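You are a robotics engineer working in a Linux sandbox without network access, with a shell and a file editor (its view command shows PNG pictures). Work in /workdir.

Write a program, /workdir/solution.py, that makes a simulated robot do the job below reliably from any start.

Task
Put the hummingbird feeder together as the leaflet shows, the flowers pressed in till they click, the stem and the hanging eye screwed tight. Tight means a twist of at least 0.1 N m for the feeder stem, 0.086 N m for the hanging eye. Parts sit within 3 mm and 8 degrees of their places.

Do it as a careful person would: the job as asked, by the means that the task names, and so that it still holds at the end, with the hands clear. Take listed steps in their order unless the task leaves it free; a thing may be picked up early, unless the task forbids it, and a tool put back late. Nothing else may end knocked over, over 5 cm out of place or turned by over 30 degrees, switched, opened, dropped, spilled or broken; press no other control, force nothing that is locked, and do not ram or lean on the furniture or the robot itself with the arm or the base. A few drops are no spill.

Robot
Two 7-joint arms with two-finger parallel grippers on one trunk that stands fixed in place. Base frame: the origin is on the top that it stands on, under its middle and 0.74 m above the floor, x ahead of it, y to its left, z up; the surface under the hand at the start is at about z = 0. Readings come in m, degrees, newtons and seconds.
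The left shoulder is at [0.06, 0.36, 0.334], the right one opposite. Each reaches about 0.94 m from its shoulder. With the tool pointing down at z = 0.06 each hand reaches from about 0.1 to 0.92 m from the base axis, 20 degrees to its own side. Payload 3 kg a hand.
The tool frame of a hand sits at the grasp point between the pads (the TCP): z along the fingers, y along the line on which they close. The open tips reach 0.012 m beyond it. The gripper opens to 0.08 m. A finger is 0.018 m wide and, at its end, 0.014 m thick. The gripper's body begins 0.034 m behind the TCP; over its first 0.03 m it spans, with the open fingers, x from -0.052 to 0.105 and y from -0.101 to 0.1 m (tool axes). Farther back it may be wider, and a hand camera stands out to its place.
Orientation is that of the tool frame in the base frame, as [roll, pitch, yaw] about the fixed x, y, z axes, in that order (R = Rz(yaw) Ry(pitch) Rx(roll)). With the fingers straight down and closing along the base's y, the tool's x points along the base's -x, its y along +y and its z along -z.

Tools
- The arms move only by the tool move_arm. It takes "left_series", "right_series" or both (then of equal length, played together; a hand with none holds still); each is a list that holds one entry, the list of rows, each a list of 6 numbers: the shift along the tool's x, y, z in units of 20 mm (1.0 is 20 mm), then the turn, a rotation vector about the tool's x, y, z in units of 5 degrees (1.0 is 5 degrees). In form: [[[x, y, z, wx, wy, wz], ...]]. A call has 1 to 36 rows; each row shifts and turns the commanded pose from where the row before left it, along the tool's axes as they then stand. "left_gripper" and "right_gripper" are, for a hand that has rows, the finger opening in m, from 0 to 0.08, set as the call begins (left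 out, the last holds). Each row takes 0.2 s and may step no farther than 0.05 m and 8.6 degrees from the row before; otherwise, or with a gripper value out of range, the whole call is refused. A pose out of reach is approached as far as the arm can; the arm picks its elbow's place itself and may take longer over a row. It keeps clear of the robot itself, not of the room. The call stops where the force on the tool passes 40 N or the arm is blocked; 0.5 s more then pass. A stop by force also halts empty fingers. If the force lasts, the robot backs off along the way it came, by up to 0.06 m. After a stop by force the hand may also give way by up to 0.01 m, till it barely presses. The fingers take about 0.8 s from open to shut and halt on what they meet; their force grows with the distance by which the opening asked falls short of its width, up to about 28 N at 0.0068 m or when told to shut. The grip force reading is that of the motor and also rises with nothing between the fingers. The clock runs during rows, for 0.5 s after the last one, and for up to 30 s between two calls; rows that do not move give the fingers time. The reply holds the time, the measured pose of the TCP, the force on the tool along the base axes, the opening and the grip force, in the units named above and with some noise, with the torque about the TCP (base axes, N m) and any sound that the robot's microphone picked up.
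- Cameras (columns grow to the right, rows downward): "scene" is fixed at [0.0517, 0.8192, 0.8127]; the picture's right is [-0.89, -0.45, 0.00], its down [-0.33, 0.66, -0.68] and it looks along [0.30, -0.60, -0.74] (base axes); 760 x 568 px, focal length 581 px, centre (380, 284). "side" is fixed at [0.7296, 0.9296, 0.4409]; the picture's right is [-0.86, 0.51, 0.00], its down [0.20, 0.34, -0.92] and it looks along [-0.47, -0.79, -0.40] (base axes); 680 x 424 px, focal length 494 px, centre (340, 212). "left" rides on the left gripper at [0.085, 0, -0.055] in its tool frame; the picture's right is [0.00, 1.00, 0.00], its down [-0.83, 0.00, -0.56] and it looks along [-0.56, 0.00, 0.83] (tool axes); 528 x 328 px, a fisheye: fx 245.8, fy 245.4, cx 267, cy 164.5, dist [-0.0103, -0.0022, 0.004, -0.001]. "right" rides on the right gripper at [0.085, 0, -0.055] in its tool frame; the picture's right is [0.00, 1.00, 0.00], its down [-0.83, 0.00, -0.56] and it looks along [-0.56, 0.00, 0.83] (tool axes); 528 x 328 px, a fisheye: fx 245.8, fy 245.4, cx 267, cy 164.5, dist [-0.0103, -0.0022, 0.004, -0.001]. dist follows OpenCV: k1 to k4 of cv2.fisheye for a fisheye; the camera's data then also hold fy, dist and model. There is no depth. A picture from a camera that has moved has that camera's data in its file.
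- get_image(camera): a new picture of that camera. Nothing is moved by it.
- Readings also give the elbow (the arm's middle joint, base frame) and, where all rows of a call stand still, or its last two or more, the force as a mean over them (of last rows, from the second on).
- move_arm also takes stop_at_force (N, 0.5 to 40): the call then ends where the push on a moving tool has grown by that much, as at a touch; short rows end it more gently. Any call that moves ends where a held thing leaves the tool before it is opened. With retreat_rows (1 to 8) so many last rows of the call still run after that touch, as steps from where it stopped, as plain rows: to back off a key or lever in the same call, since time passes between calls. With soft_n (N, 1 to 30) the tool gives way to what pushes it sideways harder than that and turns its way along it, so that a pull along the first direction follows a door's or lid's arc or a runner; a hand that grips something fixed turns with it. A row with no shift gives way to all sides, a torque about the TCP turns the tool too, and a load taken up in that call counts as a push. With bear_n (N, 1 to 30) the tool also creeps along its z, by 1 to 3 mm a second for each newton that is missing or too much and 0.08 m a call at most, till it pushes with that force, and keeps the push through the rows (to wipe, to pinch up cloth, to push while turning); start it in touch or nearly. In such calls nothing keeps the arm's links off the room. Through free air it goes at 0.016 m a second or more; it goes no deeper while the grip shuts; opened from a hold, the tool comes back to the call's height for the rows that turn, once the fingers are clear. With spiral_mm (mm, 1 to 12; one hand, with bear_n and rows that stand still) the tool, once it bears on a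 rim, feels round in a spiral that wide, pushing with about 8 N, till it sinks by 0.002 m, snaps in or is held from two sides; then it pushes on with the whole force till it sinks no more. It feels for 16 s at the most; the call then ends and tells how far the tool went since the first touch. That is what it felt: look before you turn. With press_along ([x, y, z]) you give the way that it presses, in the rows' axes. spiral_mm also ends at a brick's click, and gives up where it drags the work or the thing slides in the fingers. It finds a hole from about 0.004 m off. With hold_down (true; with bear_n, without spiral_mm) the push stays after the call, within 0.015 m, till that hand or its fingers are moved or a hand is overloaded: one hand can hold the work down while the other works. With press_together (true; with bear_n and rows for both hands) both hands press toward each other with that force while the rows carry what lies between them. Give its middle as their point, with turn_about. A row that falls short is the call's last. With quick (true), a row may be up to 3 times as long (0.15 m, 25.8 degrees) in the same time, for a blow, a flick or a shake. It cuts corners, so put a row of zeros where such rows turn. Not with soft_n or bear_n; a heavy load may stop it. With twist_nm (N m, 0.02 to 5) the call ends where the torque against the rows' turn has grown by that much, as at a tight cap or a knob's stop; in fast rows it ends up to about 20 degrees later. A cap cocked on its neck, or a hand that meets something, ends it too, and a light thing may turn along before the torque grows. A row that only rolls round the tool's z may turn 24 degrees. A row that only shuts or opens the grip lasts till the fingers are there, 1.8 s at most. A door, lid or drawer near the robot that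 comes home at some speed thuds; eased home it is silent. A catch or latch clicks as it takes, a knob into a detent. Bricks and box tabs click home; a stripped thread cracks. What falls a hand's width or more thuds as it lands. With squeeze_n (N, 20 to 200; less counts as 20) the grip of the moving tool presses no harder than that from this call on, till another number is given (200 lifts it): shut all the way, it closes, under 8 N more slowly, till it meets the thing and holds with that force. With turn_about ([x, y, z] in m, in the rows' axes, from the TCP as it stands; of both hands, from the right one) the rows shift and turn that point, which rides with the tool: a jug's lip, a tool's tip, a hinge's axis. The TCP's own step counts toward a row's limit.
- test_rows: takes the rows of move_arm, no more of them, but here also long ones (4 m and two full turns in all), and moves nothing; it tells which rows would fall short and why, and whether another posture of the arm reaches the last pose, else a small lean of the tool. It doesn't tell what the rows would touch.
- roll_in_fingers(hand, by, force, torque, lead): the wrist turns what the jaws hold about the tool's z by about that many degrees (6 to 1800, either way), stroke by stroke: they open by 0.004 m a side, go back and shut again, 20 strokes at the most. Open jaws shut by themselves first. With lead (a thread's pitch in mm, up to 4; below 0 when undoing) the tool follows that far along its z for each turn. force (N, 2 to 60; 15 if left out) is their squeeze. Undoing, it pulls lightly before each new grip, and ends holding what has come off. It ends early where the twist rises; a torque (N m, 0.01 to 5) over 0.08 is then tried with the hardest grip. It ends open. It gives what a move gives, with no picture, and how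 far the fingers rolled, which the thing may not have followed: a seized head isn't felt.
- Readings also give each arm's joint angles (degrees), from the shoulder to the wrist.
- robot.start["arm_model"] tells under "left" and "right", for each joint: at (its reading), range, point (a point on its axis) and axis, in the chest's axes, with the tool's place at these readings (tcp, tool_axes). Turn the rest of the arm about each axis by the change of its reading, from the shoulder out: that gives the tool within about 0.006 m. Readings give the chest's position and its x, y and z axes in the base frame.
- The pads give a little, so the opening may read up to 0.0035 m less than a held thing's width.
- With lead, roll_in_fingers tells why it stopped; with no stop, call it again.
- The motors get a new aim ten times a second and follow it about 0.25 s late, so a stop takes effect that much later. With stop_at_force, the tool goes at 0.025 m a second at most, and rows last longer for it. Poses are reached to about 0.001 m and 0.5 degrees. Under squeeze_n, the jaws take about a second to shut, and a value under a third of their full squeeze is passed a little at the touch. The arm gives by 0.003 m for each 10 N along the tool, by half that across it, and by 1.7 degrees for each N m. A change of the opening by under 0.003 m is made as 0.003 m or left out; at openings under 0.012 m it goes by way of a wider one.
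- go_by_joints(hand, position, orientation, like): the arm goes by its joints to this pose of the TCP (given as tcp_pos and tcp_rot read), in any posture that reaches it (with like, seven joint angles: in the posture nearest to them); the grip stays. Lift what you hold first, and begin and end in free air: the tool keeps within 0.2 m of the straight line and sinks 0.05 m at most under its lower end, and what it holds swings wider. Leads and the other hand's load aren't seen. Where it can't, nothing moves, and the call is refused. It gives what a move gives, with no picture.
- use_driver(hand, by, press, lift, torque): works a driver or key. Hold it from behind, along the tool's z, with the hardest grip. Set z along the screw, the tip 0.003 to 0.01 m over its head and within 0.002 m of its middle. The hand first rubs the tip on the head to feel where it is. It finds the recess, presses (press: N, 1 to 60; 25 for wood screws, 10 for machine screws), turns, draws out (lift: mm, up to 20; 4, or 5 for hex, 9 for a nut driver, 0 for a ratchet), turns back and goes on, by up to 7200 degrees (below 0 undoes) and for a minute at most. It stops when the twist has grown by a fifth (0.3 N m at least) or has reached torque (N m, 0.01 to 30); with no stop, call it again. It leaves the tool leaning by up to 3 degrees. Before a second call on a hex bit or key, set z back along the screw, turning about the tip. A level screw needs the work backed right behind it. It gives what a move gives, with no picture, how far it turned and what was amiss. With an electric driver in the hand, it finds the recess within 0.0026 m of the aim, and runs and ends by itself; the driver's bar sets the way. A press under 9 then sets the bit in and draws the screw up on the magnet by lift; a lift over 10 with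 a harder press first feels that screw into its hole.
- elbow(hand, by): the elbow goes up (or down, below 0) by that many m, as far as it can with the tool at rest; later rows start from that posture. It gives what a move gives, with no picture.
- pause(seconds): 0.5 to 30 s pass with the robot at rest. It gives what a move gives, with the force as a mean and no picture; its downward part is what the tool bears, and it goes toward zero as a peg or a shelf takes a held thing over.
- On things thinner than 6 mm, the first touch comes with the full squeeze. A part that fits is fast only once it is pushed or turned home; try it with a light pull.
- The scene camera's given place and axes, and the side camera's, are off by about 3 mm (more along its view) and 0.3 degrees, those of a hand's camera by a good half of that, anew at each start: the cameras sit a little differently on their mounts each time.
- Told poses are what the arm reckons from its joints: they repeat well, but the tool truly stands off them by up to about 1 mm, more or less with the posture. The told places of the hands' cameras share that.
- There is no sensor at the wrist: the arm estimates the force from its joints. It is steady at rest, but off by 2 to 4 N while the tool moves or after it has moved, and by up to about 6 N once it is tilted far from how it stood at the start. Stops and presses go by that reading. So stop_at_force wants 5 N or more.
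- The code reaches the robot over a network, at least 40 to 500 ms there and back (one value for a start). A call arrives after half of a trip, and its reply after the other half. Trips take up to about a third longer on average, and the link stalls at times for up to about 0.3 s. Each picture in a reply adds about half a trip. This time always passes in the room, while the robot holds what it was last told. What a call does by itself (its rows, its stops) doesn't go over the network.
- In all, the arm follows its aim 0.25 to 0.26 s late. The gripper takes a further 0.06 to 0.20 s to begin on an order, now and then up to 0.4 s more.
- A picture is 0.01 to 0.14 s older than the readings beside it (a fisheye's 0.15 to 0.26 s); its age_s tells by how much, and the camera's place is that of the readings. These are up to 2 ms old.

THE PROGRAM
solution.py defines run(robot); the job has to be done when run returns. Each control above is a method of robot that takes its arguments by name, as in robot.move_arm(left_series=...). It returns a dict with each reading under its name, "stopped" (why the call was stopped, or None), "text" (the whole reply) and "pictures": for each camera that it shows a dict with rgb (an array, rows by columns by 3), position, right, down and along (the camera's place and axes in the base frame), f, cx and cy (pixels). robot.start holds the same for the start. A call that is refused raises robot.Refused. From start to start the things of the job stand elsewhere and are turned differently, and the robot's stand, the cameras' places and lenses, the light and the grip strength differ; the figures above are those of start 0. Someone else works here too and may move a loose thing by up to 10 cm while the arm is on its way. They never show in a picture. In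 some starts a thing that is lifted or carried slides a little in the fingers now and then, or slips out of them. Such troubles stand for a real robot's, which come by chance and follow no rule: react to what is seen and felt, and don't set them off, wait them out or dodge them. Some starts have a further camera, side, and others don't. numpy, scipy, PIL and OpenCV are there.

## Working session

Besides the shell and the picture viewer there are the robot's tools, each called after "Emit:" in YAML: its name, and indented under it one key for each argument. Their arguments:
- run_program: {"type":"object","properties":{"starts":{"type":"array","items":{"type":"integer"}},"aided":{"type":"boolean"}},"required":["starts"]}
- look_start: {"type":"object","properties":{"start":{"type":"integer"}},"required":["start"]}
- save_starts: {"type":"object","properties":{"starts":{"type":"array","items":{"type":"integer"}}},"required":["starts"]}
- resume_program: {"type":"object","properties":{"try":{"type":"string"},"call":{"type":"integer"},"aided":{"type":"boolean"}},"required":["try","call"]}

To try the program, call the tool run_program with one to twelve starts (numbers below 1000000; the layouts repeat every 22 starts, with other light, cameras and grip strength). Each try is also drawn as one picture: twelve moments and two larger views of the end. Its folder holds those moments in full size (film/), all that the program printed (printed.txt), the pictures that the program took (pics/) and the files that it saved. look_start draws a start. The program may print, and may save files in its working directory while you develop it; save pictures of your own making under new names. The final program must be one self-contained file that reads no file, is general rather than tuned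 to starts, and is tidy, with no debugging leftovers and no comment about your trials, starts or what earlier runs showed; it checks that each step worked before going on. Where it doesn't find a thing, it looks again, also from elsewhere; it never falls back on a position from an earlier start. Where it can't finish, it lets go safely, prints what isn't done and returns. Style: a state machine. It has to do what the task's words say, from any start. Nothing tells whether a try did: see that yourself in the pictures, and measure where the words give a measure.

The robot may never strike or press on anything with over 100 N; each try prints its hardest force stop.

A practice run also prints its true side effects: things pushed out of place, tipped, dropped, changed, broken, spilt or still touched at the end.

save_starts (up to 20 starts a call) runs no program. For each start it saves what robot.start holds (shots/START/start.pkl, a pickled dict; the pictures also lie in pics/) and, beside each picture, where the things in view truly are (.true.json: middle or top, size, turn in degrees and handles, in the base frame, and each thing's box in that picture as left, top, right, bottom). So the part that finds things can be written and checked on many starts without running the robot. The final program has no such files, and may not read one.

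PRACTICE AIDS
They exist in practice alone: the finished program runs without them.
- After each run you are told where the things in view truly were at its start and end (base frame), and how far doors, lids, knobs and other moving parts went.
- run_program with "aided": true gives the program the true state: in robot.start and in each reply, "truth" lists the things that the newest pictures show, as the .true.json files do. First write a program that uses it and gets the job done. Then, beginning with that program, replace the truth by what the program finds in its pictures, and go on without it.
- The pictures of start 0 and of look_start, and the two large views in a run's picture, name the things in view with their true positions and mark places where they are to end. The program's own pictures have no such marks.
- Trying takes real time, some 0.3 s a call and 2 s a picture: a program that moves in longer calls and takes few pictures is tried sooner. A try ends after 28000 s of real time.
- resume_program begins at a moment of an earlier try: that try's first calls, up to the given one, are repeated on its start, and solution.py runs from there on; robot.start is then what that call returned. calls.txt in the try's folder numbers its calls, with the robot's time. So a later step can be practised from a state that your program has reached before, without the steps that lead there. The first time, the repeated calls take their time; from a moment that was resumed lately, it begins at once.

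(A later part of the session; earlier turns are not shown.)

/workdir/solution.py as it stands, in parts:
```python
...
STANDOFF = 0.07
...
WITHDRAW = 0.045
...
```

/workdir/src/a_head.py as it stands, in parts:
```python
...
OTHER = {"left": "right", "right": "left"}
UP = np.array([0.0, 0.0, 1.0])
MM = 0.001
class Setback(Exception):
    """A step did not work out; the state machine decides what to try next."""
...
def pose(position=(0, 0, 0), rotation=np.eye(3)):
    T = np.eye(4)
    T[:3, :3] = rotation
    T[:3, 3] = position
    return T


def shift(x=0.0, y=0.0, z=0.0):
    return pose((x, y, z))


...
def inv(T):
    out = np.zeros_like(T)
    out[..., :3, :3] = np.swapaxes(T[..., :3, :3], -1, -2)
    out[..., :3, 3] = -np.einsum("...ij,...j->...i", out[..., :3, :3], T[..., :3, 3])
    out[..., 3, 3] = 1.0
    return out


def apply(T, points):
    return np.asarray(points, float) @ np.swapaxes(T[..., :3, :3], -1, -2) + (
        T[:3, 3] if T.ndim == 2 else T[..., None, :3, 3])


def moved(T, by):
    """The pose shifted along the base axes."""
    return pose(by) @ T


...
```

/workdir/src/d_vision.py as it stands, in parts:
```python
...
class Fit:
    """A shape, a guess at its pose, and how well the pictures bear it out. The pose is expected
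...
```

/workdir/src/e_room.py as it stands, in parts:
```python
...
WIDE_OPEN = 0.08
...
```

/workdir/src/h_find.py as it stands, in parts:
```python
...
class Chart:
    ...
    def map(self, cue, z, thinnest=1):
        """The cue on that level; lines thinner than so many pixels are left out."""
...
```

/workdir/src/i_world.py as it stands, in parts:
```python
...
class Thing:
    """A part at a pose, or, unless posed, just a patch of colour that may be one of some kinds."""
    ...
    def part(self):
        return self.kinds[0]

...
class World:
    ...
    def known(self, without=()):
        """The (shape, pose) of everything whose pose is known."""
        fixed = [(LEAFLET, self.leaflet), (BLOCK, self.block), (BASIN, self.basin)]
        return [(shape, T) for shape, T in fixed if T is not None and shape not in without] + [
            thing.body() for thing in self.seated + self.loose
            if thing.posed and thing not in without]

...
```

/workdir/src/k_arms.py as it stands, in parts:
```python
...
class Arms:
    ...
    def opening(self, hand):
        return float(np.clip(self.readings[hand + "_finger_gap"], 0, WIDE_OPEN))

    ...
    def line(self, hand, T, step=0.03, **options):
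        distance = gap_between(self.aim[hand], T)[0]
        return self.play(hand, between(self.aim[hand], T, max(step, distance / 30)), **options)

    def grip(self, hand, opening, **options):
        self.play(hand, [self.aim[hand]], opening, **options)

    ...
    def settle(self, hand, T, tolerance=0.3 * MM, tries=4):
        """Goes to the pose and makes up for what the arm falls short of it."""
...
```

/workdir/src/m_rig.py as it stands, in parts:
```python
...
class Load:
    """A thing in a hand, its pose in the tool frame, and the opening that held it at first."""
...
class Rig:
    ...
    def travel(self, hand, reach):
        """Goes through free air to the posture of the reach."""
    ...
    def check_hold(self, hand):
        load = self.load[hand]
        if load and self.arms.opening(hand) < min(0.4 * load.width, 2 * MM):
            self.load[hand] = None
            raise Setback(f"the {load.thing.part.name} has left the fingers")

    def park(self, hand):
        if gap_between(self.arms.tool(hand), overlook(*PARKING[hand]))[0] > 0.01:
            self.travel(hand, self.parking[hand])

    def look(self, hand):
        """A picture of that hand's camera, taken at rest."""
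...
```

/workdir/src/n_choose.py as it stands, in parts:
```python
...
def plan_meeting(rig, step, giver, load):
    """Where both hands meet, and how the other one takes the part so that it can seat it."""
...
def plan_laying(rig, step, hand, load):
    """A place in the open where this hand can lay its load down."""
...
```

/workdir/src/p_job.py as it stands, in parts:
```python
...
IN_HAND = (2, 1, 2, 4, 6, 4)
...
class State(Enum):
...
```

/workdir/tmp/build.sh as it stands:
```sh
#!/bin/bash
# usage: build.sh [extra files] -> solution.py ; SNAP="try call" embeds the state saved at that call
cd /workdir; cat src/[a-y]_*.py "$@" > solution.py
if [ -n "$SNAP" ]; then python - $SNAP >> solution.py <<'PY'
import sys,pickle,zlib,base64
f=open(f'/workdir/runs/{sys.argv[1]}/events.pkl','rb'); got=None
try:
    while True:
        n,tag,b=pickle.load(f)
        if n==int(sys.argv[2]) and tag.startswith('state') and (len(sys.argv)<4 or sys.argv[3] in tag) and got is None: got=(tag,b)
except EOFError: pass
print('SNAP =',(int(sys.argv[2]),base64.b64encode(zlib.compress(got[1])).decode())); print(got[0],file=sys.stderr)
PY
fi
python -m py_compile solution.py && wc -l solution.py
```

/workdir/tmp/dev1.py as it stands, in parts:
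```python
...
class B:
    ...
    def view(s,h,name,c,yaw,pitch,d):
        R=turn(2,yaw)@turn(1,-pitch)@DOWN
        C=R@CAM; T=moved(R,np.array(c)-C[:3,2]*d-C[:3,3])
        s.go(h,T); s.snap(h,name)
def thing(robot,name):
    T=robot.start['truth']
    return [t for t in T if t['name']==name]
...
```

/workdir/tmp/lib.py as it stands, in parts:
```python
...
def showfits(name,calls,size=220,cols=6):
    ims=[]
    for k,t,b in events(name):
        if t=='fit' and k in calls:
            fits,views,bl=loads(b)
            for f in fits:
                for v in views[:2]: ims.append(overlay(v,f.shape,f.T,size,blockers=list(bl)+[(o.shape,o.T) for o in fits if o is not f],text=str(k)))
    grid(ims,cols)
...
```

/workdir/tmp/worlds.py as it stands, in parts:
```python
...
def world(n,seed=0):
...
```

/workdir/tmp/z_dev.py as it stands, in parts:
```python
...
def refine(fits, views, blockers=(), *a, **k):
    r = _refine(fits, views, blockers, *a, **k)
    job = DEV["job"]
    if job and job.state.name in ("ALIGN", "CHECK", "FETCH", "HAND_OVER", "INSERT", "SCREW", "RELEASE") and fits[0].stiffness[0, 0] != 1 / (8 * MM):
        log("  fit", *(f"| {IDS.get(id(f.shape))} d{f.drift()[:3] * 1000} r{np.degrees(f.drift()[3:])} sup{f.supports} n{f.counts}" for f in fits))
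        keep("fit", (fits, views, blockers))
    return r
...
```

```bash
cd /workdir; cat src/p_job.py tmp/z_dev.py tmp/x1.py tmp/lib.py tmp/worlds.py tmp/t20.py
```

```text
# --------------------------------------------------------------------------------------------
# The job
# --------------------------------------------------------------------------------------------

OVERLOOKS = {"right": [(0.3, -0.58), (0.42, -0.36), (0.28, -0.12)],
             "left": [(0.3, 0.58), (0.42, 0.36), (0.42, 0.0), (0.28, 0.12)]}
TOP_VIEWS = [(0.2, 5, 0), (0.24, 5, 0.3), (0.22, 20, 0.4), (0.22, 35, 0.8), (0.3, 25, 1.2)]
SIDE_VIEWS = [(0.15, 34, 0), (0.17, 20, 0.3), (0.17, 50, 0.3), (0.22, 34, 0.6), (0.26, 20, 1.0)]
LOW_VIEWS = [(0.19, 68, 0), (0.22, 68, 0.2), (0.26, 70, 0.5), (0.22, 55, 0.6), (0.26, 55, 0.9),
             (0.31, 65, 1.2)]
IN_HAND = (2, 1, 2, 4, 6, 4)
ON_TABLE = (3, 3, 1, 0.2, 0.2, 2)


class State(Enum):
    SURVEY = auto()
    CHOOSE = auto()
    INSPECT = auto()
    FETCH = auto()
    HAND_OVER = auto()
    ALIGN = auto()
    INSERT = auto()
    SCREW = auto()
    RELEASE = auto()
    CHECK = auto()
    RECOVER = auto()
    FINISH = auto()
    DONE = auto()


class Job:
    """The state machine. Each state is a method that returns the next state."""

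    def __init__(self, robot):
        self.rig = Rig(robot)
        self.arms, self.world = self.rig.arms, self.rig.world
        self.state = State.SURVEY
        self.thing = self.hand = self.seating = None
        self.views, self.troubles, self.setbacks = [], [], []

    def run(self):
        while self.state is not State.DONE:
            try:
                self.state = getattr(self, self.state.name.lower())()
            except Setback as setback:
                self.setbacks.append(str(setback))
                self.state = State.RECOVER

    @property
    def steps_left(self):
        return [step for step in STEPS if self.world.count(step.part) < len(step.places)]

    @property
    def step(self):
        return self.steps_left[0]

    @property
    def load(self):
        return self.rig.load[self.hand]

    def survey(self):
        """Looks over the whole table with both hand cameras."""
        rig, views = self.rig, []
        for hand in HANDS:
            if self.world.ends is None:
                T = self.arms.tool(hand)
                self.arms.line(hand, moved(T, UP * (0.4 - T[2, 3])))
        for hand in HANDS:
            rig.park(OTHER[hand])
            for place in OVERLOOKS[hand]:
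                rig.travel(hand, rig.reach(rig.space(hand), overlook(*place)))
                views.append(rig.look(hand))
        self.world.survey(views, [step.part for step in self.steps_left])
        return State.CHOOSE

    def choose(self):
        """Picks the loose thing that is most likely to serve for the next step."""
        if not self.steps_left:
            return State.FINISH
        options = [thing for thing in self.world.loose if self.step.part in thing.kinds]
        if not options:
            raise Setback(f"no {self.step.part.name} is to be seen")
        self.thing = min(options, key=lambda thing: (
            sum(np.linalg.norm(thing.centre - place) < 0.03 for place in self.troubles)
            + np.linalg.norm(thing.centre - self.world.basin[:3, 3])))
        return State.INSPECT

    def inspect(self):
        """Finds out from two sides how the thing and its neighbours lie."""
        rig, world, thing = self.rig, self.world, self.thing
        farther = 0.0 if thing.small else 0.06
        self.views = []
        for choices in (TOP_VIEWS, SIDE_VIEWS):
            centre = thing.centre

            def too_alike(eye):
                return sum(0.05 * max(35 - angle(eye - centre, view.eye - centre), 0)
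                           for view in self.views)

            for hand in sorted(HANDS, key=lambda hand: (hand == "left") != (centre[1] > 0)):
                reach = rig.viewpoint(rig.own_space(hand), centre,
                                      [(d + farther, *more) for d, *more in choices],
                                      world.known([thing]), too_alike)
                if reach:
                    break
            rig.park(OTHER[hand])
            rig.travel(hand, reach)
            self.views.append(rig.look(hand))
            if len(self.views) == 1:
                world.restock(self.views, centre)
                if thing not in world.loose:
                    return State.CHOOSE
        near = [other for other in world.loose if other is not thing and other.small
                and np.linalg.norm((other.centre - thing.centre)[:2]) < 0.1 + farther]
        found = world.identify(thing, self.views)
        for other in near:
            world.identify(other, self.views)
        if not found:
            raise Setback(f"the {thing.part.name} cannot be made out")
        return State.FETCH if thing.part is self.step.part else State.CHOOSE

    def fetch(self):
        """Takes the thing, after a last look from just above it."""
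        rig, arms, world, thing = self.rig, self.arms, self.world, self.thing
        plan = plan_fetch(rig, self.step, thing)
        if plan is None:
            raise Setback(f"there is no room to take the {thing.part.name}")
        hand = self.hand = plan.hand
        rig.park(OTHER[hand])
        rig.travel(hand, plan.reach)
        views, blockers = [rig.look(hand)] + self.views, world.known([thing])
        fit = refine([Fit(thing.part.shape, thing.T, (3, 3, 0.7, 2, 2, 4))], views, blockers, slack=1)
        if appraise(fit, thing.part, views[:1], blockers).purities[0] < 0.3:
            return State.INSPECT
        T = fit.T @ plan.grip.T
        arms.line(hand, T @ shift(z=-0.03), opening=plan.opening)
        if not arms.line(hand, T, stop_at_force=10):
            raise Setback(f"the fingers met something at the {thing.part.name}")
        arms.settle(hand, T, 0.5 * MM, 2)
        arms.grip(hand, 0.0)
        if not -4 * MM < arms.opening(hand) - plan.grip.width < 3 * MM:
            raise Setback(f"the fingers missed the {thing.part.name}")
        world.loose.remove(thing)
        rig.load[hand] = Load(thing, inv(arms.tool(hand)) @ fit.T, arms.opening(hand))
        arms.line(hand, lifted(T))
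        rig.check_hold(hand)
        return State.ALIGN

    def seat_pose(self, height):
        """The tool pose that holds the part so far above its seat."""
        seat = self.world.base(self.step) @ self.seating.place
        if self.step.spins is ANY_SPIN:
            seat = seat @ turn(2, heading((inv(seat) @ self.arms.tool(self.hand) @ self.load.T)[:, 0]))
        return moved(seat @ inv(self.load.T), UP * height)

    def align(self):
        """Brings the part over its place; both cameras tell how it stands to that place."""
        rig, arms, world, step, hand = self.rig, self.arms, self.world, self.step, self.hand
        self.seating = plan_seat(rig, step, hand, self.load)
        if self.seating is None:
            return State.HAND_OVER
        rig.park(OTHER[hand])
        rig.travel(hand, self.seating.reach)
        entry = moved(world.base(step) @ self.seating.place, UP * (step.depth + 3 * MM))[:3, 3]
        self.watch(entry)
        for height in (HOVER, 0.008):
            arms.line(hand, self.seat_pose(step.depth + height))
            rig.check_hold(hand)
            self.measure()
        arms.settle(hand, self.seat_pose(step.depth + 2 * MM))
        return State.INSERT

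    def watch(self, entry):
        """Puts the other hand's camera where it sees the point from the side."""
        rig, hand = self.rig, self.hand
        space = rig.space(OTHER[hand])
        way = [self.seat_pose(z) for z in np.linspace(self.seating.slide, self.step.depth + HOVER, 4)]
        holder = [body for T in way for body in hand_shapes(T, self.seating.opening)]
        space.other_hand += holder + [(PALM, way[0] @ shift(z=-WITHDRAW))]
        low = self.seat_pose(self.step.depth)
        own = unit((apply(low, CAMERA_MOUNT[:3, 3]) - entry) * (1, 1, 0))
        reach = rig.viewpoint(
            space, entry, LOW_VIEWS, self.world.known() + hand_shapes(low, self.load.width),
            lambda eye: 1.5 * (own @ unit((eye - entry) * (1, 1, 0))) ** 2)
        self.watching = reach is not None
        if reach:
            rig.travel(OTHER[hand], reach)

    def measure(self):
        """Corrects the pose of the part in the hand and that of the feeder by new pictures."""
        rig, world, step, hand = self.rig, self.world, self.step, self.hand
        views = [rig.look(hand)] + ([rig.look(OTHER[hand])] if self.watching else [])
        tool, base = self.arms.tool(hand), world.base(step)
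        held = Fit(step.part.shape, tool @ self.load.T, IN_HAND, tool[:3, :3])
        under = Fit(step.base, base, ON_TABLE)
        refine([held, under], views, [body for body in world.known() if body[0] is not step.base],
               slack=1.5)
        if held.support < 0.35 or under.support < 0.3:
            raise Setback(f"the {step.part.name} and its place cannot be made out")
        self.load.T = inv(tool) @ held.T
        world.move_feeder(under.T @ inv(base))

    def insert(self):
        return State.DONE

    def recover(self):
        return State.DONE


def run(robot):
    Job(robot).run()


# ---- dev harness
import pickle, time, io, base64, zlib, traceback, os
np.set_printoptions(precision=2, suppress=True, linewidth=200)
NAMED = {k: v for k, v in list(globals().items()) if isinstance(v, (Shape, Part))}
for _p in (PERCHES, FLOWERS, COVERS, STEMS, GUARDS, BEADS, MOATS, EYES):
    NAMED.update({f"{_p.name}#{i}": g for i, g in enumerate(_p.grips)})
NAMED.update({f"step{i}": s for i, s in enumerate(STEPS)}); NAMED.update({f"state{s.name}": s for s in State})
CLASSES = {k: v for k, v in list(globals().items()) if isinstance(v, type) and v.__module__ == Job.__module__}
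NAMED.update(CLASSES)
IDS = {id(v): k for k, v in NAMED.items()}
class _P(pickle.Pickler):
    def persistent_id(self, o):
        if DEV.get("robot") is not None and o is DEV["robot"]: return "robot"
        if id(o) in IDS: return IDS[id(o)]
        if isinstance(o, View): return ("view", dict(o.__dict__, rgb=o.rgb.astype(np.uint8), cues={}))
        if isinstance(o, dict) and "pictures" in o and o["pictures"]: return ("dict", {k: v for k, v in o.items() if k != "pictures"})
class _U(pickle.Unpickler):
    def persistent_load(self, k):
        if k == "robot": return DEV.get("robot")
        if isinstance(k, tuple):
            if k[0] == "dict": return k[1]
            v = View.__new__(View); v.__dict__.update(k[1]); v.rgb = v.rgb.astype(np.float32); return v
        return NAMED[k]
def dumps(o): f = io.BytesIO(); _P(f).dump(o); return f.getvalue()
def loads(b): return _U(io.BytesIO(b)).load()
DEV = dict(n=0, t=0, job=None)
def log(*a):
    if DEV.get("robot") is None: return print(*a)
    with open("log.txt", "a") as f: print(f"[{DEV['n']} {DEV['t']:.0f}s]", *a, file=f)
def keep(tag, o):
    if DEV.get("robot") is None: return
    with open("events.pkl", "ab") as f: pickle.dump((DEV["n"], tag, dumps(o)), f)
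_call = Arms.call
def _logged(self, control, **kw):
    r = _call(self, control, **kw); DEV["n"] += 1; DEV["t"] = r.get("t", DEV["t"])
    if r.get("truth"): DEV["truth"] = r["truth"]
    if control != "get_image":
        h = kw.get("hand") or next((x for x in HANDS if x + "_series" in kw), None)
        opts = {k: (round(v, 4) if isinstance(v, float) else v) for k, v in kw.items() if k not in ("hand", "position", "orientation", "like") and "series" not in k}
        extra = {k: v for k, v in r.items() if k not in ("t", "text", "pictures", "truth", "stopped") and not any(k.endswith(e) for e in ("tcp_pos", "tcp_rot", "ft_force", "wrist_torque", "finger_gap", "gripper_force", "joint angles", "elbow", "mean force")) and not k.startswith("chest")}
        with open("moves.txt", "a") as f:
            print(DEV["n"], control, h or "", opts, *((np.array(r[h + "_tcp_pos"]) * 1000, "F", np.array(r[h + "_ft_force"]), "M", np.array(r[h + "_wrist_torque"]), "gap %.1f" % (r[h + "_finger_gap"] * 1000), r[h + "_gripper_force"]) if h else ()), r["stopped"] or "", extra or "", file=f)
        with open("texts.txt", "a") as f: print(DEV["n"], r.get("text"), file=f)
    return r
Arms.call = _logged
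_refine = refine
def refine(fits, views, blockers=(), *a, **k):
    r = _refine(fits, views, blockers, *a, **k)
    job = DEV["job"]
    if job and job.state.name in ("ALIGN", "CHECK", "FETCH", "HAND_OVER", "INSERT", "SCREW", "RELEASE") and fits[0].stiffness[0, 0] != 1 / (8 * MM):
        log("  fit", *(f"| {IDS.get(id(f.shape))} d{f.drift()[:3] * 1000} r{np.degrees(f.drift()[3:])} sup{f.supports} n{f.counts}" for f in fits))
        keep("fit", (fits, views, blockers))
    return r
def _wrap(name):
    inner = getattr(Job, name)
    def method(self):
        keep("state " + name, self); c = time.process_time()
        try:
            nxt = inner(self)
        except Setback as e:
            log(name.upper(), "SETBACK", e); raise
        log(name.upper(), "->", nxt.name, (self.thing.part.name, self.thing.centre.round(3), "tilt %.0f" % angle(self.thing.T[:3, 2], UP)) if name == "inspect" else (self.hand if name == "fetch" else ""), "cpu %.0f" % (time.process_time() - c))
        return nxt
    setattr(Job, name, method)
def instrument():
    for s in State:
        if hasattr(Job, s.name.lower()): _wrap(s.name.lower())
SNAP = None
def run(robot):
    DEV["robot"] = robot; instrument()
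    if SNAP:
        DEV["n"] = SNAP[0]; job = loads(zlib.decompress(base64.b64decode(SNAP[1]))); job.arms.readings.update(robot.start)
    else:
        job = Job(robot)
    DEV["job"] = job
    try:
        job.run()
    except Exception:
        log(traceback.format_exc()); print(traceback.format_exc()[-400:])
    keep("state end", job)
    print("seated", len(job.world.seated), "t %.0f" % DEV["t"], "cpu %.0f" % time.process_time(), job.setbacks)
def insert(self):
    a,h,st=self.arms,self.hand,self.step
    goal=self.seat_pose(0)
    a.line(h,moved(goal,-UP*0.005),stop_at_force=10)
    log('rel goal',(a.tool(h)[:3,3]-goal[:3,3])*1000,a.force(h))
    a.pause(); log('paused',(a.tool(h)[:3,3]-goal[:3,3])*1000,a.force(h))
    a.grip(h,self.seating.opening); th=self.load.thing; th.T=self.world.base(st)@self.seating.place; self.rig.load[h]=None
    a.line(h,a.aim[h]@shift(z=-WITHDRAW)); a.line(h,moved(a.aim[h],UP*0.02),opening=0.08)
    views=[self.rig.look(h),self.rig.look(OTHER[h])]
    fs=[Fit(th.part.shape,th.T,(3,3,3,5,5,5)),Fit(st.base,self.world.base(st),ON_TABLE)]
    refine(fs,views,[b for b in self.world.known() if b[0] is not st.base],slack=1.5)
    log('seat error',gap_between(fs[0].T,fs[1].T@self.seating.place))
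    self.world.seated.append(th)
    return State.CHOOSE if len(self.world.seated)<5 else State.DONE
Job.insert=insert
import glob,pickle,time,sys,json
for _f in sorted(glob.glob('/workdir/src/[a-y]_*.py')): exec(compile(open(_f).read(),_f,'exec'))
from PIL import Image
np.set_printoptions(precision=3,suppress=True,linewidth=200)
def save(rows,name='/workdir/tmp/v.png'):
    R=[]
    for r in rows:
        h=max(i.shape[0] for i in r); R.append(np.hstack([np.pad(i,((0,h-i.shape[0]),(0,2),(0,0))) for i in r]))
    w=max(r.shape[1] for r in R)
    Image.fromarray(np.vstack([np.pad(r,((0,2),(0,w-r.shape[1]),(0,0))) for r in R])).save(name)
def grid(ims,cols,name='/workdir/tmp/v.png'): save([ims[i:i+cols] for i in range(0,len(ims),cols)],name)
def overlay(view,shape,T,size=300,half=None,blockers=(),text='',cue=None):
    rows=contour_rows(shape,T,view,blockers,2)
    c=view.project(apply(T,shape.middle))
    uv=view.project(rows[:,:3])
    if half is None: half=max(np.abs(uv-c).max()+6,12) if len(uv) else 60
    s=size/(2*half); M=np.array([[s,0,size/2-s*c[0]],[0,s,size/2-s*c[1]]])
    src=(255*(view.rgb/255)**0.8) if cue is None else np.dstack([view.cue(cue)*255]*3)
    im=cv2.warpAffine(src.astype(np.uint8),M,(size,size),flags=cv2.INTER_CUBIC)
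    for p,r in zip(uv,rows):
        q=(M@[*p,1]*16).round().astype(int)
        cv2.circle(im,tuple(q),14,(0,255,0) if r[7]>0.3 and abs(r[6])<1 else (0,80,255),-1,cv2.LINE_AA,4)
    cv2.putText(im,text,(2,12),0,0.42,(255,255,255),1)
    return im
def start(n): return pickle.load(open(f'/workdir/shots/{n}/start.pkl','rb'))
def data(name): 
    D=pickle.load(open(f'/workdir/runs/{name}/shots.pkl','rb')); return D

def mkview(s):
    h=s['hand'];o=HANDS[h=='left'];T=s['pose'][h]
    bl=[(PALM_BODY,T)]+[(FINGER_SHADOW,T@F) for F in finger_poses(s['gap'][h])]+hand_shapes(s['pose'][o],s['gap'][o])+FIXTURES
    return View(s['pic'],T@s['mount'],bl,np.concatenate([robot_balls(k,s['q'][k],0.08)[0] for k in HANDS]))
exec(open('/workdir/tmp/z_dev.py').read())
def events(name):
    f=open(f'/workdir/runs/{name}/events.pkl','rb'); E=[]
    try:
        while True: E.append(pickle.load(f))
    except EOFError: return E
def state(name,n,tag='state'):
    return loads(next(b for k,t,b in events(name) if k==n and tag in t and t.startswith('state')))
def showfits(name,calls,size=220,cols=6):
    ims=[]
    for k,t,b in events(name):
        if t=='fit' and k in calls:
            fits,views,bl=loads(b)
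            for f in fits:
                for v in views[:2]: ims.append(overlay(v,f.shape,f.T,size,blockers=list(bl)+[(o.shape,o.T) for o in fits if o is not f],text=str(k)))
    grid(ims,cols)
exec(open('/workdir/tmp/fake.py').read())
KIND=dict(perch=PERCHES,flower=FLOWERS,eye=EYES,cover=COVERS,guard=GUARDS,bead=BEADS,moat=MOATS,stem=STEMS)
BB=dict(perch=(13.4,0,17.9),flower=(0,0,12),eye=(0,0,19.3),cover=(0,0,11),guard=(0,0,24),bead=(0,0,9),moat=(0,0,15),stem=(0,0,75))
def truths(n):
    T={}
    for m in (n,n+22):
        for f in glob.glob(f'/workdir/shots/{m}/pics/*.true.json'):
            for t in json.load(open(f))['things']:
                if not any(u['name']==t['name'] and np.linalg.norm(np.subtract(u['centre'],t['centre']))<0.01 for u in T.values()): T[len(T)]=t
    return list(T.values())
def world(n,seed=0):
    w=World(); rs=np.random.default_rng(seed); ts=truths(n); by={t['name'].split()[-1]:t for t in ts}
    flat=lambda t:pose([*t['centre'][:2],0])@turn(2,t['yaw'])
    w.basin=flat(by['basin']); w.block=flat(by['stem'])@shift(0.037,-0.073)@turn(2,90)
    if 'leaflet' in by: w.leaflet=flat(by['leaflet'])@turn(2,90)@shift(-0.0965)
    else: w.leaflet=pose([0.67-0.0965+(0.09 if n==14 else 0),by['stem']['centre'][1]+0.23,0])
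    ys=[t['centre'][1] for t in ts if t['name'].split()[-1] in KIND]; mid=(min(ys)+max(ys))/2; w.ends=(min(mid-0.64,-0.46),max(mid+0.64,0.45))
    for t in ts:
        k=t['name'].split()[-1]; a=t['tilt']
        if k not in KIND: continue
        R=np.eye(4)
        if k=='perch': R=turn(1,36) if a==36 else turn(1,-25)@turn(0,90) if a==90 else turn(1,23)@turn(0,180) if a==157 else turn(1,-a)
        if k=='eye': R=turn(0,90)
        c=np.array(t['centre'])
        if k=='flower' and a>4:
            R=turn(2,rs.uniform(0,360))@turn(1,a)
            if a<90:
                u=(inv(w.block)@[*c,1])[:2]; d=np.abs(u)-(0.1,0.14); v=np.zeros(3); v[np.argmax(d)]=-np.sign(u[np.argmax(d)]); R=turn(2,heading(w.block[:3,:3]@v)-t['yaw'])@turn(1,a)
        T=pose(c)@turn(2,t['yaw'])@R@pose(-np.array(BB[k])*MM)
        w.loose.append(Thing((KIND[k],),w.rested(KIND[k],T)))
    return w
def job_for(n,seed=0):
    j=faked(state('010_start4',25,'choose')); j.world=j.rig.world=world(n,seed)
    for h in HANDS: j.arms.robot.q[h]=j.rig.parking[h].joints.copy()
    j.arms.pause(); j.arms.aim={h:j.arms.tool(h) for h in HANDS}
    return j
COL=dict(red=(220,40,40),yellow=(240,220,40),brass=(190,140,40),teal=(40,180,200),green=(40,140,70),pale=(215,215,215),dark=(70,70,70))
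def topview(bodies,c,half=0.16,size=300,text='',side=None):
    im=np.full((size,size,3),120,np.uint8)
    items=sorted(((apply(T,s.corners),shape.cue) for shape,T in bodies for s in shape.bodies),key=lambda p:p[0][:,2].max())
    for p,cue in items:
        uv=np.c_[-(p[:,1]-c[1]),-(p[:,0]-c[0])]*size/(2*half)+size/2
        h=cv2.convexHull((uv*16).astype(np.int32)); cv2.fillConvexPoly(im,h,COL[cue],cv2.LINE_AA,4); cv2.polylines(im,[h],True,(0,0,0),1,cv2.LINE_AA,4)
    cv2.putText(im,text,(2,12),0,0.45,(0,0,255),1); return im
exec(open('tmp/lib.py').read()); exec(open('tmp/worlds.py').read())
def seat(j,th,place=None):
    st=j.step; w=j.world; w.loose.remove(th); th.T=w.base(st)@w.free_places(st)[0]; w.seated.append(th)
for n in map(int,sys.argv[1:]):
    j=job_for(n); w=j.world; out=[]; t0=time.time()
    while j.steps_left:
        ths=[t for t in w.loose if t.part is j.step.part]
        if not ths: out.append('missing '+j.step.part.name); w.loose.append(Thing((j.step.part,),np.eye(4))); seat(j,w.loose[-1]); continue
        th=min(ths,key=lambda t:np.linalg.norm(t.centre-w.basin[:3,3])); t=time.time(); p=plan_fetch(j.rig,j.step,th); t=time.time()-t
        tag='%s(%.2f,%.2f t%.0f)'%(th.part.name.split()[-1],*th.centre[:2],angle(th.T[:3,2],UP))
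        if p is None: out.append(tag+' NONE')
        elif p.onward is not plan_seat or p.cost>5 or t>8: out.append(tag+' %s %s %.1f %.0fs'%(p.onward.__name__[5:9],p.hand[0],p.cost,t))
        seat(j,th)
    print(n,'; '.join(out),'| %.0fs'%(time.time()-t0),flush=True)
```

```bash
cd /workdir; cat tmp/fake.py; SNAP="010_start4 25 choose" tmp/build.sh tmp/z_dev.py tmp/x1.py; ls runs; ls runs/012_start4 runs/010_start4
```

```text
class Fake:
    """kinematics-only stand-in for the robot"""
    class Refused(Exception): pass
    def __init__(s,readings):
        s.q={h:np.array(readings[h+'_joint angles'],float) for h in HANDS}; s.gap={h:readings[h+'_finger_gap'] for h in HANDS}; s.t=0; s.pic=start(0)['pictures']; s.width={h:0 for h in HANDS}
    def reply(s,**k):
        r=dict(t=s.t,stopped=None,text='',pictures={},**k)
        for h in HANDS:
            T=tool_pose(h,s.q[h]); r.update({h+'_tcp_pos':T[:3,3].tolist(),h+'_tcp_rot':roll_pitch_yaw(T),h+'_ft_force':[0,0,0],h+'_wrist_torque':[0,0,0],h+'_finger_gap':s.gap[h],h+'_gripper_force':0,h+'_joint angles':s.q[h].tolist()})
        return r
    def pause(s,seconds): s.t+=seconds; return s.reply()
    def get_image(s,camera): return dict(pictures=s.pic)
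    def go_by_joints(s,hand,position,orientation,like): s.t+=0.8+np.abs(s.q[hand]-like).max()/40; s.q[hand]=np.array(like); return s.reply()
    def move_arm(s,**k):
        for h in HANDS:
            if h+'_series' in k:
                T=tool_pose(h,s.q[h]); P=[]; rows=k[h+'_series'][0]; assert len(rows)<=36
                for r in rows:
                    r=np.array(r); T=T@nudge(np.r_[r[:3]*0.02,np.radians(r[3:]*5)]); P.append(T)
                tr=follow(h,s.q[h],P); s.t+=0.5+0.2*len(rows)
                if tr is None: print('FAKE: cannot follow',h,s.q[h].round())
                else: s.q[h]=tr[-1]
                if h+'_gripper' in k: s.gap[h]=max(k[h+'_gripper'],s.width[h])
        return s.reply()
def faked(job):
    job.arms.robot=Fake(job.arms.readings); Arms.call=_call; return job
2280 solution.py
003_start4
004_start0
005_start0
006_start17
007_start0
007_start12
008_start0
008_start12
008_start3
008_start6
009_start4
010_start4
011_start4
012_start4
runs/010_start4:
calls.txt
events.pkl
film
film.png
log.txt
moves.txt
pics
printed.txt
solution.py
texts.txt

runs/012_start4:
calls.txt
events.pkl
film
film.png
log.txt
moves.txt
pics
printed.txt
solution.py
texts.txtstate choose
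```

View /workdir/shots/4/pics/000_scene.png

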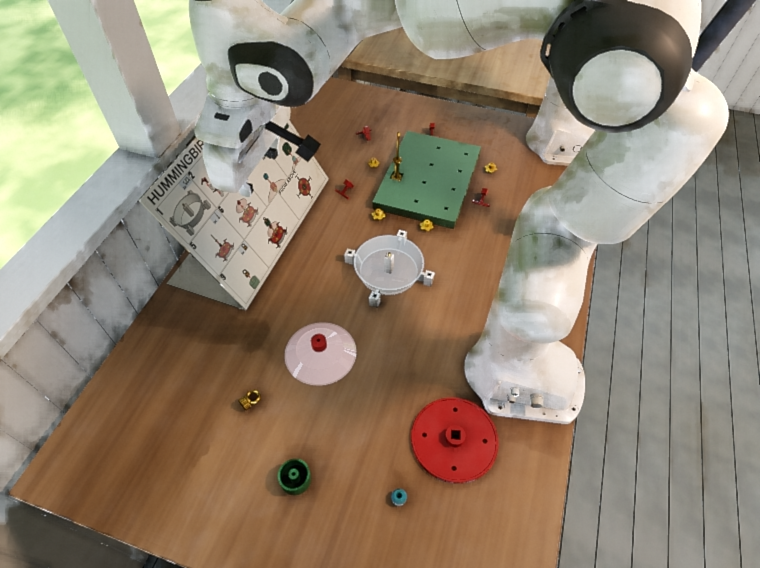

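```bash
cd /workdir; python - <<'E'
import re
s=open('src/p_job.py').read()
s=s.replace("""    HAND_OVER = auto()
""","""    PUT_DOWN = auto()
    HAND_OVER = auto()
""")
s=s.replace("""        self.views, self.troubles, self.setbacks = [], [], []
""","""        self.watching = False
        self.views, self.troubles, self.setbacks = [], [], []
""")
s=s.replace("""        rig.check_hold(hand)
        return State.ALIGN

""","""        rig.check_hold(hand)
        self.find_load([rig.look(hand)])
        return {plan_seat: State.ALIGN, plan_meeting: State.HAND_OVER}.get(plan.onward,
                                                                           State.PUT_DOWN)

    def find_load(self, views):
        \"\"\"Corrects the pose of the part in the hand; gives its pose in the first view.\"\"\"
        tool = self.arms.tool(self.hand)
        fit = refine([Fit(self.load.thing.part.shape, tool @ self.load.T, IN_HAND, tool[:3, :3])],
                     views, self.world.known(), slack=1.5)
        if fit.support > 0.35:
            self.load.T = inv(tool) @ fit.T
        return fit

    def put_down(self):
        \"\"\"Lays the part down in the open, from where it can be taken in a better way.\"\"\"
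        rig, arms, hand, load = self.rig, self.arms, self.hand, self.load
        plan = plan_laying(rig, self.step, hand, load)
        if plan is None:
            raise Setback(f"there is no room to lay the {load.thing.part.name} down")
        rig.park(OTHER[hand])
        rig.travel(hand, plan.reach)
        arms.line(hand, moved(plan.T, UP * 0.015))
        arms.line(hand, plan.T, stop_at_force=8)
        arms.grip(hand, plan.opening)
        rig.load[hand] = None
        self.thing = Thing(load.thing.kinds, pose(apply(arms.tool(hand) @ load.T,
                                                        load.thing.part.shape.middle)), False)
        self.world.loose.append(self.thing)
        arms.line(hand, arms.aim[hand] @ shift(z=-WITHDRAW))
        arms.line(hand, moved(arms.aim[hand], UP * 0.03), opening=WIDE_OPEN)
        return State.INSPECT

    def hand_over(self):
        \"\"\"Passes the part to the other hand, which takes it by its upper end.\"\"\"
        rig, arms, giver, load = self.rig, self.arms, self.hand, self.load
        plan = plan_meeting(rig, self.step, giver, load)
        if plan is None:
            return State.PUT_DOWN
        taker = plan.hand
        rig.park(taker)
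        rig.travel(giver, plan.giving)
        rig.travel(taker, plan.reach)
        for back in (0.03, 0.0):
            fit = self.find_load([rig.look(taker), rig.look(giver)])
            if fit.support < 0.35:
                raise Setback(f"the {load.thing.part.name} cannot be made out in the hand")
            T = fit.T @ plan.grip.T
            if not arms.line(taker, T @ shift(z=-back), opening=plan.opening, stop_at_force=8):
                raise Setback(f"the fingers met something at the {load.thing.part.name}")
        arms.settle(taker, T, 0.4 * MM, 2)
        arms.grip(taker, 0.0)
        if not -4 * MM < arms.opening(taker) - plan.grip.width < 3 * MM:
            raise Setback(f"the fingers missed the {load.thing.part.name}")
        arms.grip(giver, load.width + 9 * MM)
        rig.load[giver] = None
        rig.load[taker] = Load(load.thing, inv(arms.tool(taker)) @ fit.T, arms.opening(taker))
        self.hand = taker
        arms.line(giver, arms.aim[giver] @ shift(z=-STANDOFF))
        arms.grip(giver, WIDE_OPEN)
        rig.check_hold(taker)
        self.find_load([rig.look(taker), rig.look(giver)])
        return State.ALIGN

""",1)
open('src/p_job.py','w').write(s)
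E
SNAP="010_start4 25 choose" tmp/build.sh tmp/z_dev.py tmp/x1.py
```

```text
2343 solution.py
state choose
```

Emit:
resume_program:
  try: "010_start4"
  call: 25
  aided: true

```text
start 4: the program ran to its end; ended at 76 s after 25 calls; force stops 0; side effects: hb perch is still touched; picture: runs/013_start4/film.png
truly, at the start (base frame, m): feeder basin middle [0.34, 0.201, 0.032], turned -91.0 degrees; feeder cover middle [0.114, 0.521, 0.011], turned -167.0 degrees; perch middle [0.515, -0.002, 0.009], turned 67.0 degrees; perch middle [0.376, -0.284, 0.009], turned 108.0 degrees; perch middle [0.542, -0.219, 0.009], turned -48.0 degrees; perch middle [0.192, -0.082, 0.009], turned 88.0 degrees; rain guard middle [0.404, 0.436, 0.024], turned -15.0 degrees; bead middle [0.177, 0.648, 0.009], turned -60.0 degrees; ant moat middle [0.351, 0.674, 0.015], turned 59.0 degrees; feeding flower middle [0.195, -0.19, 0.012], turned -155.0 degrees; feeding flower middle [0.296, 0.054, 0.012], turned -153.0 degrees; feeding flower middle [0.413, 0.057, 0.012], turned -141.0 degrees; feeding flower middle [0.483, -0.111, 0.012], turned -125.0 degrees; feeder stem middle [0.408, -0.068, 0.081], turned -90.0 degrees; hanging eye middle [0.484, 0.57, 0.012], turned -27.0 degrees; leaflet middle [0.675, 0.182, 0.133], turned -92.0 degrees
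truly, at the end (base frame, m): feeder basin middle [0.34, 0.201, 0.032], turned -91.0 degrees; feeder cover middle [0.114, 0.521, 0.011], turned -167.0 degrees; perch middle [0.525, -0.004, 0.009], turned 16.0 degrees; perch middle [0.376, -0.284, 0.009], turned 108.0 degrees; perch middle [0.542, -0.219, 0.009], turned -48.0 degrees; perch middle [0.192, -0.082, 0.009], turned 88.0 degrees; rain guard middle [0.404, 0.436, 0.024], turned -15.0 degrees; bead middle [0.177, 0.648, 0.009], turned -60.0 degrees; ant moat middle [0.351, 0.674, 0.015], turned 59.0 degrees; feeding flower middle [0.195, -0.19, 0.012], turned -155.0 degrees; feeding flower middle [0.296, 0.054, 0.012], turned -153.0 degrees; feeding flower middle [0.413, 0.057, 0.012], turned -141.0 degrees; feeding flower middle [0.483, -0.111, 0.012], turned -125.0 degrees; feeder stem middle [0.408, -0.068, 0.081], turned -90.0 degrees; hanging eye middle [0.484, 0.57, 0.012], turned -27.0 degrees; drying block middle [0.335, -0.105, 0.013], turned -90.0 degrees
seated 0 t 76 cpu 4 ['the fingers missed the perch']
```

```bash
cd /workdir; cat runs/013_start4/log.txt runs/013_start4/moves.txt; cat > tmp/s1.py <<'E'
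exec(open('tmp/lib.py').read())
showfits(sys.argv[1],list(map(int,sys.argv[2:])) or range(99999),size=300,cols=4)
E
python tmp/s1.py 013_start4; ls runs/013_start4/film runs/013_start4/pics
```

```text
[25 0s] CHOOSE -> INSPECT  cpu 0
[36 53s] INSPECT -> FETCH ('perch', array([ 0.51, -0.  ,  0.01]), 'tilt 36') cpu 1
[44 67s]   fit | PERCH d[-0.02 -0.1  -0.7 ] r[-0.01 -0.36  0.1 ] sup[0.91 0.91 0.83] n[177 172 163]
[50 76s] FETCH SETBACK the fingers missed the perch
[50 76s] RECOVER -> DONE  cpu 0
26 go_by_joints right {} [563.3  13.4 135.8] F [ 0.6 -1.7 -0.3] M [ 0.26 -0.1   0.11] gap 80.1 0.1  
27 pause  {'seconds': 0.5}  
29 go_by_joints right {} [ 580.9 -353.4  324.4] F [ 0.2 -0.4 -0.8] M [0.12 0.11 0.1 ] gap 80.1 0.1  
30 go_by_joints right {} [ 347.2 -580.2  460.5] F [ 1.  -1.8 -1.2] M [0.21 0.08 0.07] gap 80.1 0.0  
31 go_by_joints right {} [ 347.4 -580.1  370.4] F [ 0.1 -1.9  0. ] M [ 0.26 -0.16  0.09] gap 80.1 0.1  
32 go_by_joints left {} [544.2 343.5 274.5] F [ 1.2  0.3 -0.1] M [-0.03  0.2   0.22] gap 80.1 0.1  
33 go_by_joints left {} [515.3  -0.2 171.1] F [ 0.7 -1.5  0. ] M [-0.06  0.17  0.13] gap 80.1 0.1  
34 go_by_joints left {} [514.9   0.   81.2] F [ 1.3 -1.   1. ] M [0.04 0.48 0.16] gap 80.1 0.0  
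35 pause  {'seconds': 0.5}  
37 go_by_joints left {} [514.7   0.6 172.4] F [ 0.  -0.5 -0.6] M [-0.01  0.14  0.02] gap 80.1 0.0  
38 go_by_joints left {} [542.8 346.9 275.5] F [ 2.3 -0.5  0.7] M [0.05 0.28 0.23] gap 80.1 0.0  
39 go_by_joints left {} [346.5 580.2 370.6] F [ 1.2 -0.7  1.4] M [-0.04  0.23  0.27] gap 80.1 0.1  
40 go_by_joints right {} [ 551.5 -347.3  297.5] F [ 1.3 -2.2 -0.7] M [ 0.18 -0.14 -0.12] gap 80.1 0.1  
41 go_by_joints right {} [538.   -0.1 178.8] F [ 0.1 -1.5 -1.5] M [ 0.21 -0.08  0.1 ] gap 80.1 0.0  
42 go_by_joints right {} [538.   -0.1  89.2] F [-0.4 -0.8 -1. ] M [ 0.15 -0.19  0.07] gap 80.1 0.1  
43 pause  {'seconds': 0.5}  
45 move_arm right {'right_gripper': 0.039} [523.7  -4.4  51.3] F [ 0.9 -1.3 -0.8] M [0.11 0.05 0.02] gap 38.7 0.1  {"right joints allow a turn about the tool's z of": [130.0, -260.0]}
46 move_arm right {'stop_at_force': 10} [513.3  -7.1  23.3] F [ 1.  -0.2  0.8] M [ 0.19 -0.02  0.12] gap 38.7 0.1  {"right joints allow a turn about the tool's z of": [130.0, -260.0]}
47 move_arm right {} [511.7  -6.6  23. ] F [ 1.3 -1.   0.4] M [ 0.2  -0.01  0.08] gap 38.7 0.0  {"right joints allow a turn about the tool's z of": [130.0, -260.0]}
48 move_arm right {} [513.3  -7.3  22.9] F [ 0.9 -0.8 -0.3] M [ 0.09 -0.01  0.11] gap 38.7 0.1  {"right joints allow a turn about the tool's z of": [130.0, -260.0]}
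49 move_arm right {} [512.5  -7.1  23.6] F [ 0.8 -0.9 -0.7] M [ 0.28 -0.02  0.04] gap 38.7 0.2  {"right joints allow a turn about the tool's z of": [130.0, -260.0]}
50 move_arm right {'right_gripper': 0.0} [512.5  -7.   24.1] F [ 0.9 -1.  -0.4] M [0.28 0.06 0.04] gap 13.2 28.6  {"right joints allow a turn about the tool's z of": [130.0, -260.0]}
runs/013_start4/film:
00_36s.png
01_43s.png
02_43s.png
03_48s.png
04_57s.png
05_57s.png
06_63s.png
07_63s.png
08_69s.png
09_74s.png
10_74s.png
11_76s.png

runs/013_start4/pics:
033_right.json
033_right.png
036_right.json
036_right.png
046_left.json
046_left.png
056_right.json
056_right.png
```

View /workdir/runs/013_start4/film.png

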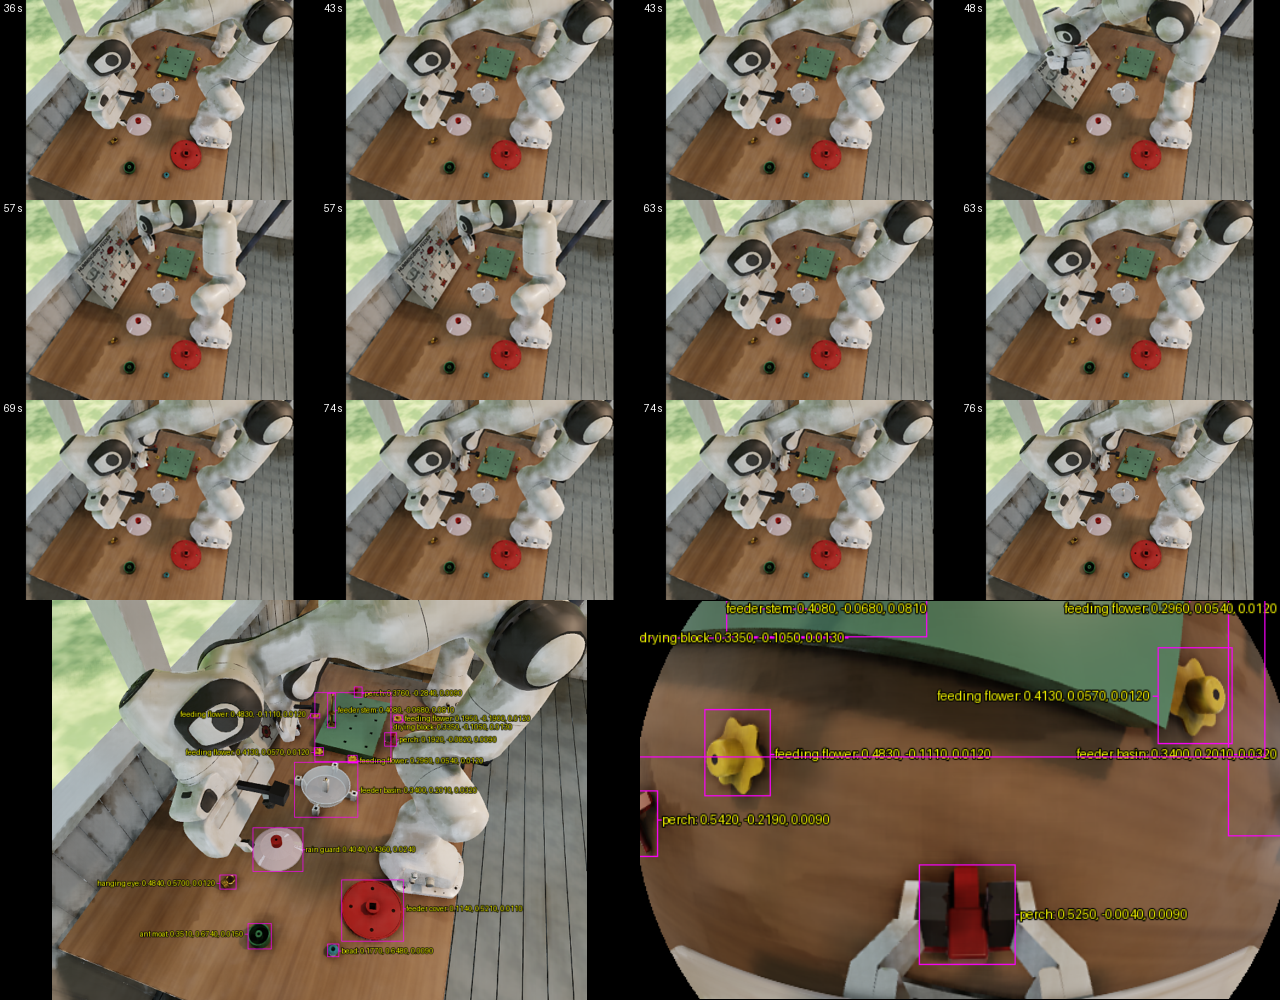

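```bash
cd /workdir; python - <<'E'
s=open('src/p_job.py').read()
s=s.replace("""        if not -4 * MM < arms.opening(hand) - plan.grip.width < 3 * MM:
            raise Setback(f"the fingers missed the {thing.part.name}")
        world.loose.remove(thing)
""","""        if arms.opening(hand) < 1.5 * MM:
            raise Setback(f"the fingers missed the {thing.part.name}")
        world.loose.remove(thing)
""")
s=s.replace("""        self.find_load([rig.look(hand)])
        return {plan_seat: State.ALIGN, plan_meeting: State.HAND_OVER}.get(plan.onward,
                                                                           State.PUT_DOWN)
""","""        as_planned = (-3 * MM < arms.opening(hand) - plan.grip.width < 2 * MM
                      and self.find_load([rig.look(hand)]).support > 0.35)
        if not as_planned or plan.onward is plan_laying:
            return State.PUT_DOWN
        return State.ALIGN if plan.onward is plan_seat else State.HAND_OVER
""")
open('src/p_job.py','w').write(s)
E
SNAP="013_start4 36 fetch" tmp/build.sh tmp/z_dev.py tmp/x1.py; sed -n 20,45p runs/013_start4/calls.txt | cut -c1-120
```

```text
2345 solution.py
20 29.6 s go_by_joints
21 30.9 s pause
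22 31.2 s get_image
23 34.4 s go_by_joints
24 35.7 s pause
25 36.0 s get_image
26 38.7 s go_by_joints
27 40.0 s pause
28 40.3 s get_image
29 42.6 s go_by_joints
30 44.8 s go_by_joints
31 46.1 s go_by_joints
32 48.3 s go_by_joints
33 50.3 s go_by_joints
34 51.6 s go_by_joints
35 52.9 s pause
36 53.1 s get_image
37 56.5 s go_by_joints
38 58.5 s go_by_joints
39 60.5 s go_by_joints
40 62.6 s go_by_joints
41 64.7 s go_by_joints
42 65.8 s go_by_joints
43 67.2 s pause
44 67.4 s get_image
45 69.3 s move_armstate fetch
```

Emit:
resume_program:
  try: "013_start4"
  call: 36
  aided: true

```text
start 4: the program ran to its end; ended at 400 s after 224 calls; force stops 0; side effects: hb cover is still touched; picture: runs/014_start4/film.png
truly, at the start (base frame, m): feeder basin middle [0.34, 0.201, 0.032], turned -91.0 degrees; feeder cover middle [0.114, 0.521, 0.011], turned -167.0 degrees; perch middle [0.515, -0.002, 0.009], turned 67.0 degrees; perch middle [0.376, -0.284, 0.009], turned 108.0 degrees; perch middle [0.542, -0.219, 0.009], turned -48.0 degrees; perch middle [0.192, -0.082, 0.009], turned 88.0 degrees; rain guard middle [0.404, 0.436, 0.024], turned -15.0 degrees; bead middle [0.177, 0.648, 0.009], turned -60.0 degrees; ant moat middle [0.351, 0.674, 0.015], turned 59.0 degrees; feeding flower middle [0.195, -0.19, 0.012], turned -155.0 degrees; feeding flower middle [0.296, 0.054, 0.012], turned -153.0 degrees; feeding flower middle [0.413, 0.057, 0.012], turned -141.0 degrees; feeding flower middle [0.483, -0.111, 0.012], turned -125.0 degrees; feeder stem middle [0.408, -0.068, 0.081], turned -90.0 degrees; hanging eye middle [0.484, 0.57, 0.012], turned -27.0 degrees; leaflet middle [0.675, 0.182, 0.133], turned -92.0 degrees
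truly, at the end (base frame, m): feeder basin middle [0.34, 0.202, 0.032], turned -91.0 degrees; feeder cover middle [0.34, 0.202, 0.115], turned 89.0 degrees; perch middle [0.341, 0.305, 0.028], turned 89.0 degrees; perch middle [0.34, 0.098, 0.028], turned -90.0 degrees; perch middle [0.237, 0.203, 0.028], turned 179.0 degrees; perch middle [0.444, 0.2, 0.028], turned -1.0 degrees; rain guard middle [0.404, 0.436, 0.024], turned -15.0 degrees; bead middle [0.177, 0.648, 0.009], turned -60.0 degrees; ant moat middle [0.351, 0.674, 0.015], turned 59.0 degrees; feeding flower middle [0.195, -0.19, 0.012], turned -155.0 degrees; feeding flower middle [0.296, 0.054, 0.012], turned -153.0 degrees; feeding flower middle [0.413, 0.057, 0.012], turned -141.0 degrees; feeding flower middle [0.483, -0.111, 0.012], turned -125.0 degrees; feeder stem middle [0.408, -0.068, 0.081], turned -90.0 degrees; hanging eye middle [0.484, 0.57, 0.012], turned -27.0 degrees; drying block middle [0.335, -0.105, 0.013], turned -90.0 degrees
seated 4 t 399 cpu 18 ['go_by_joints was refused: it found no way there; nothing moved']
```

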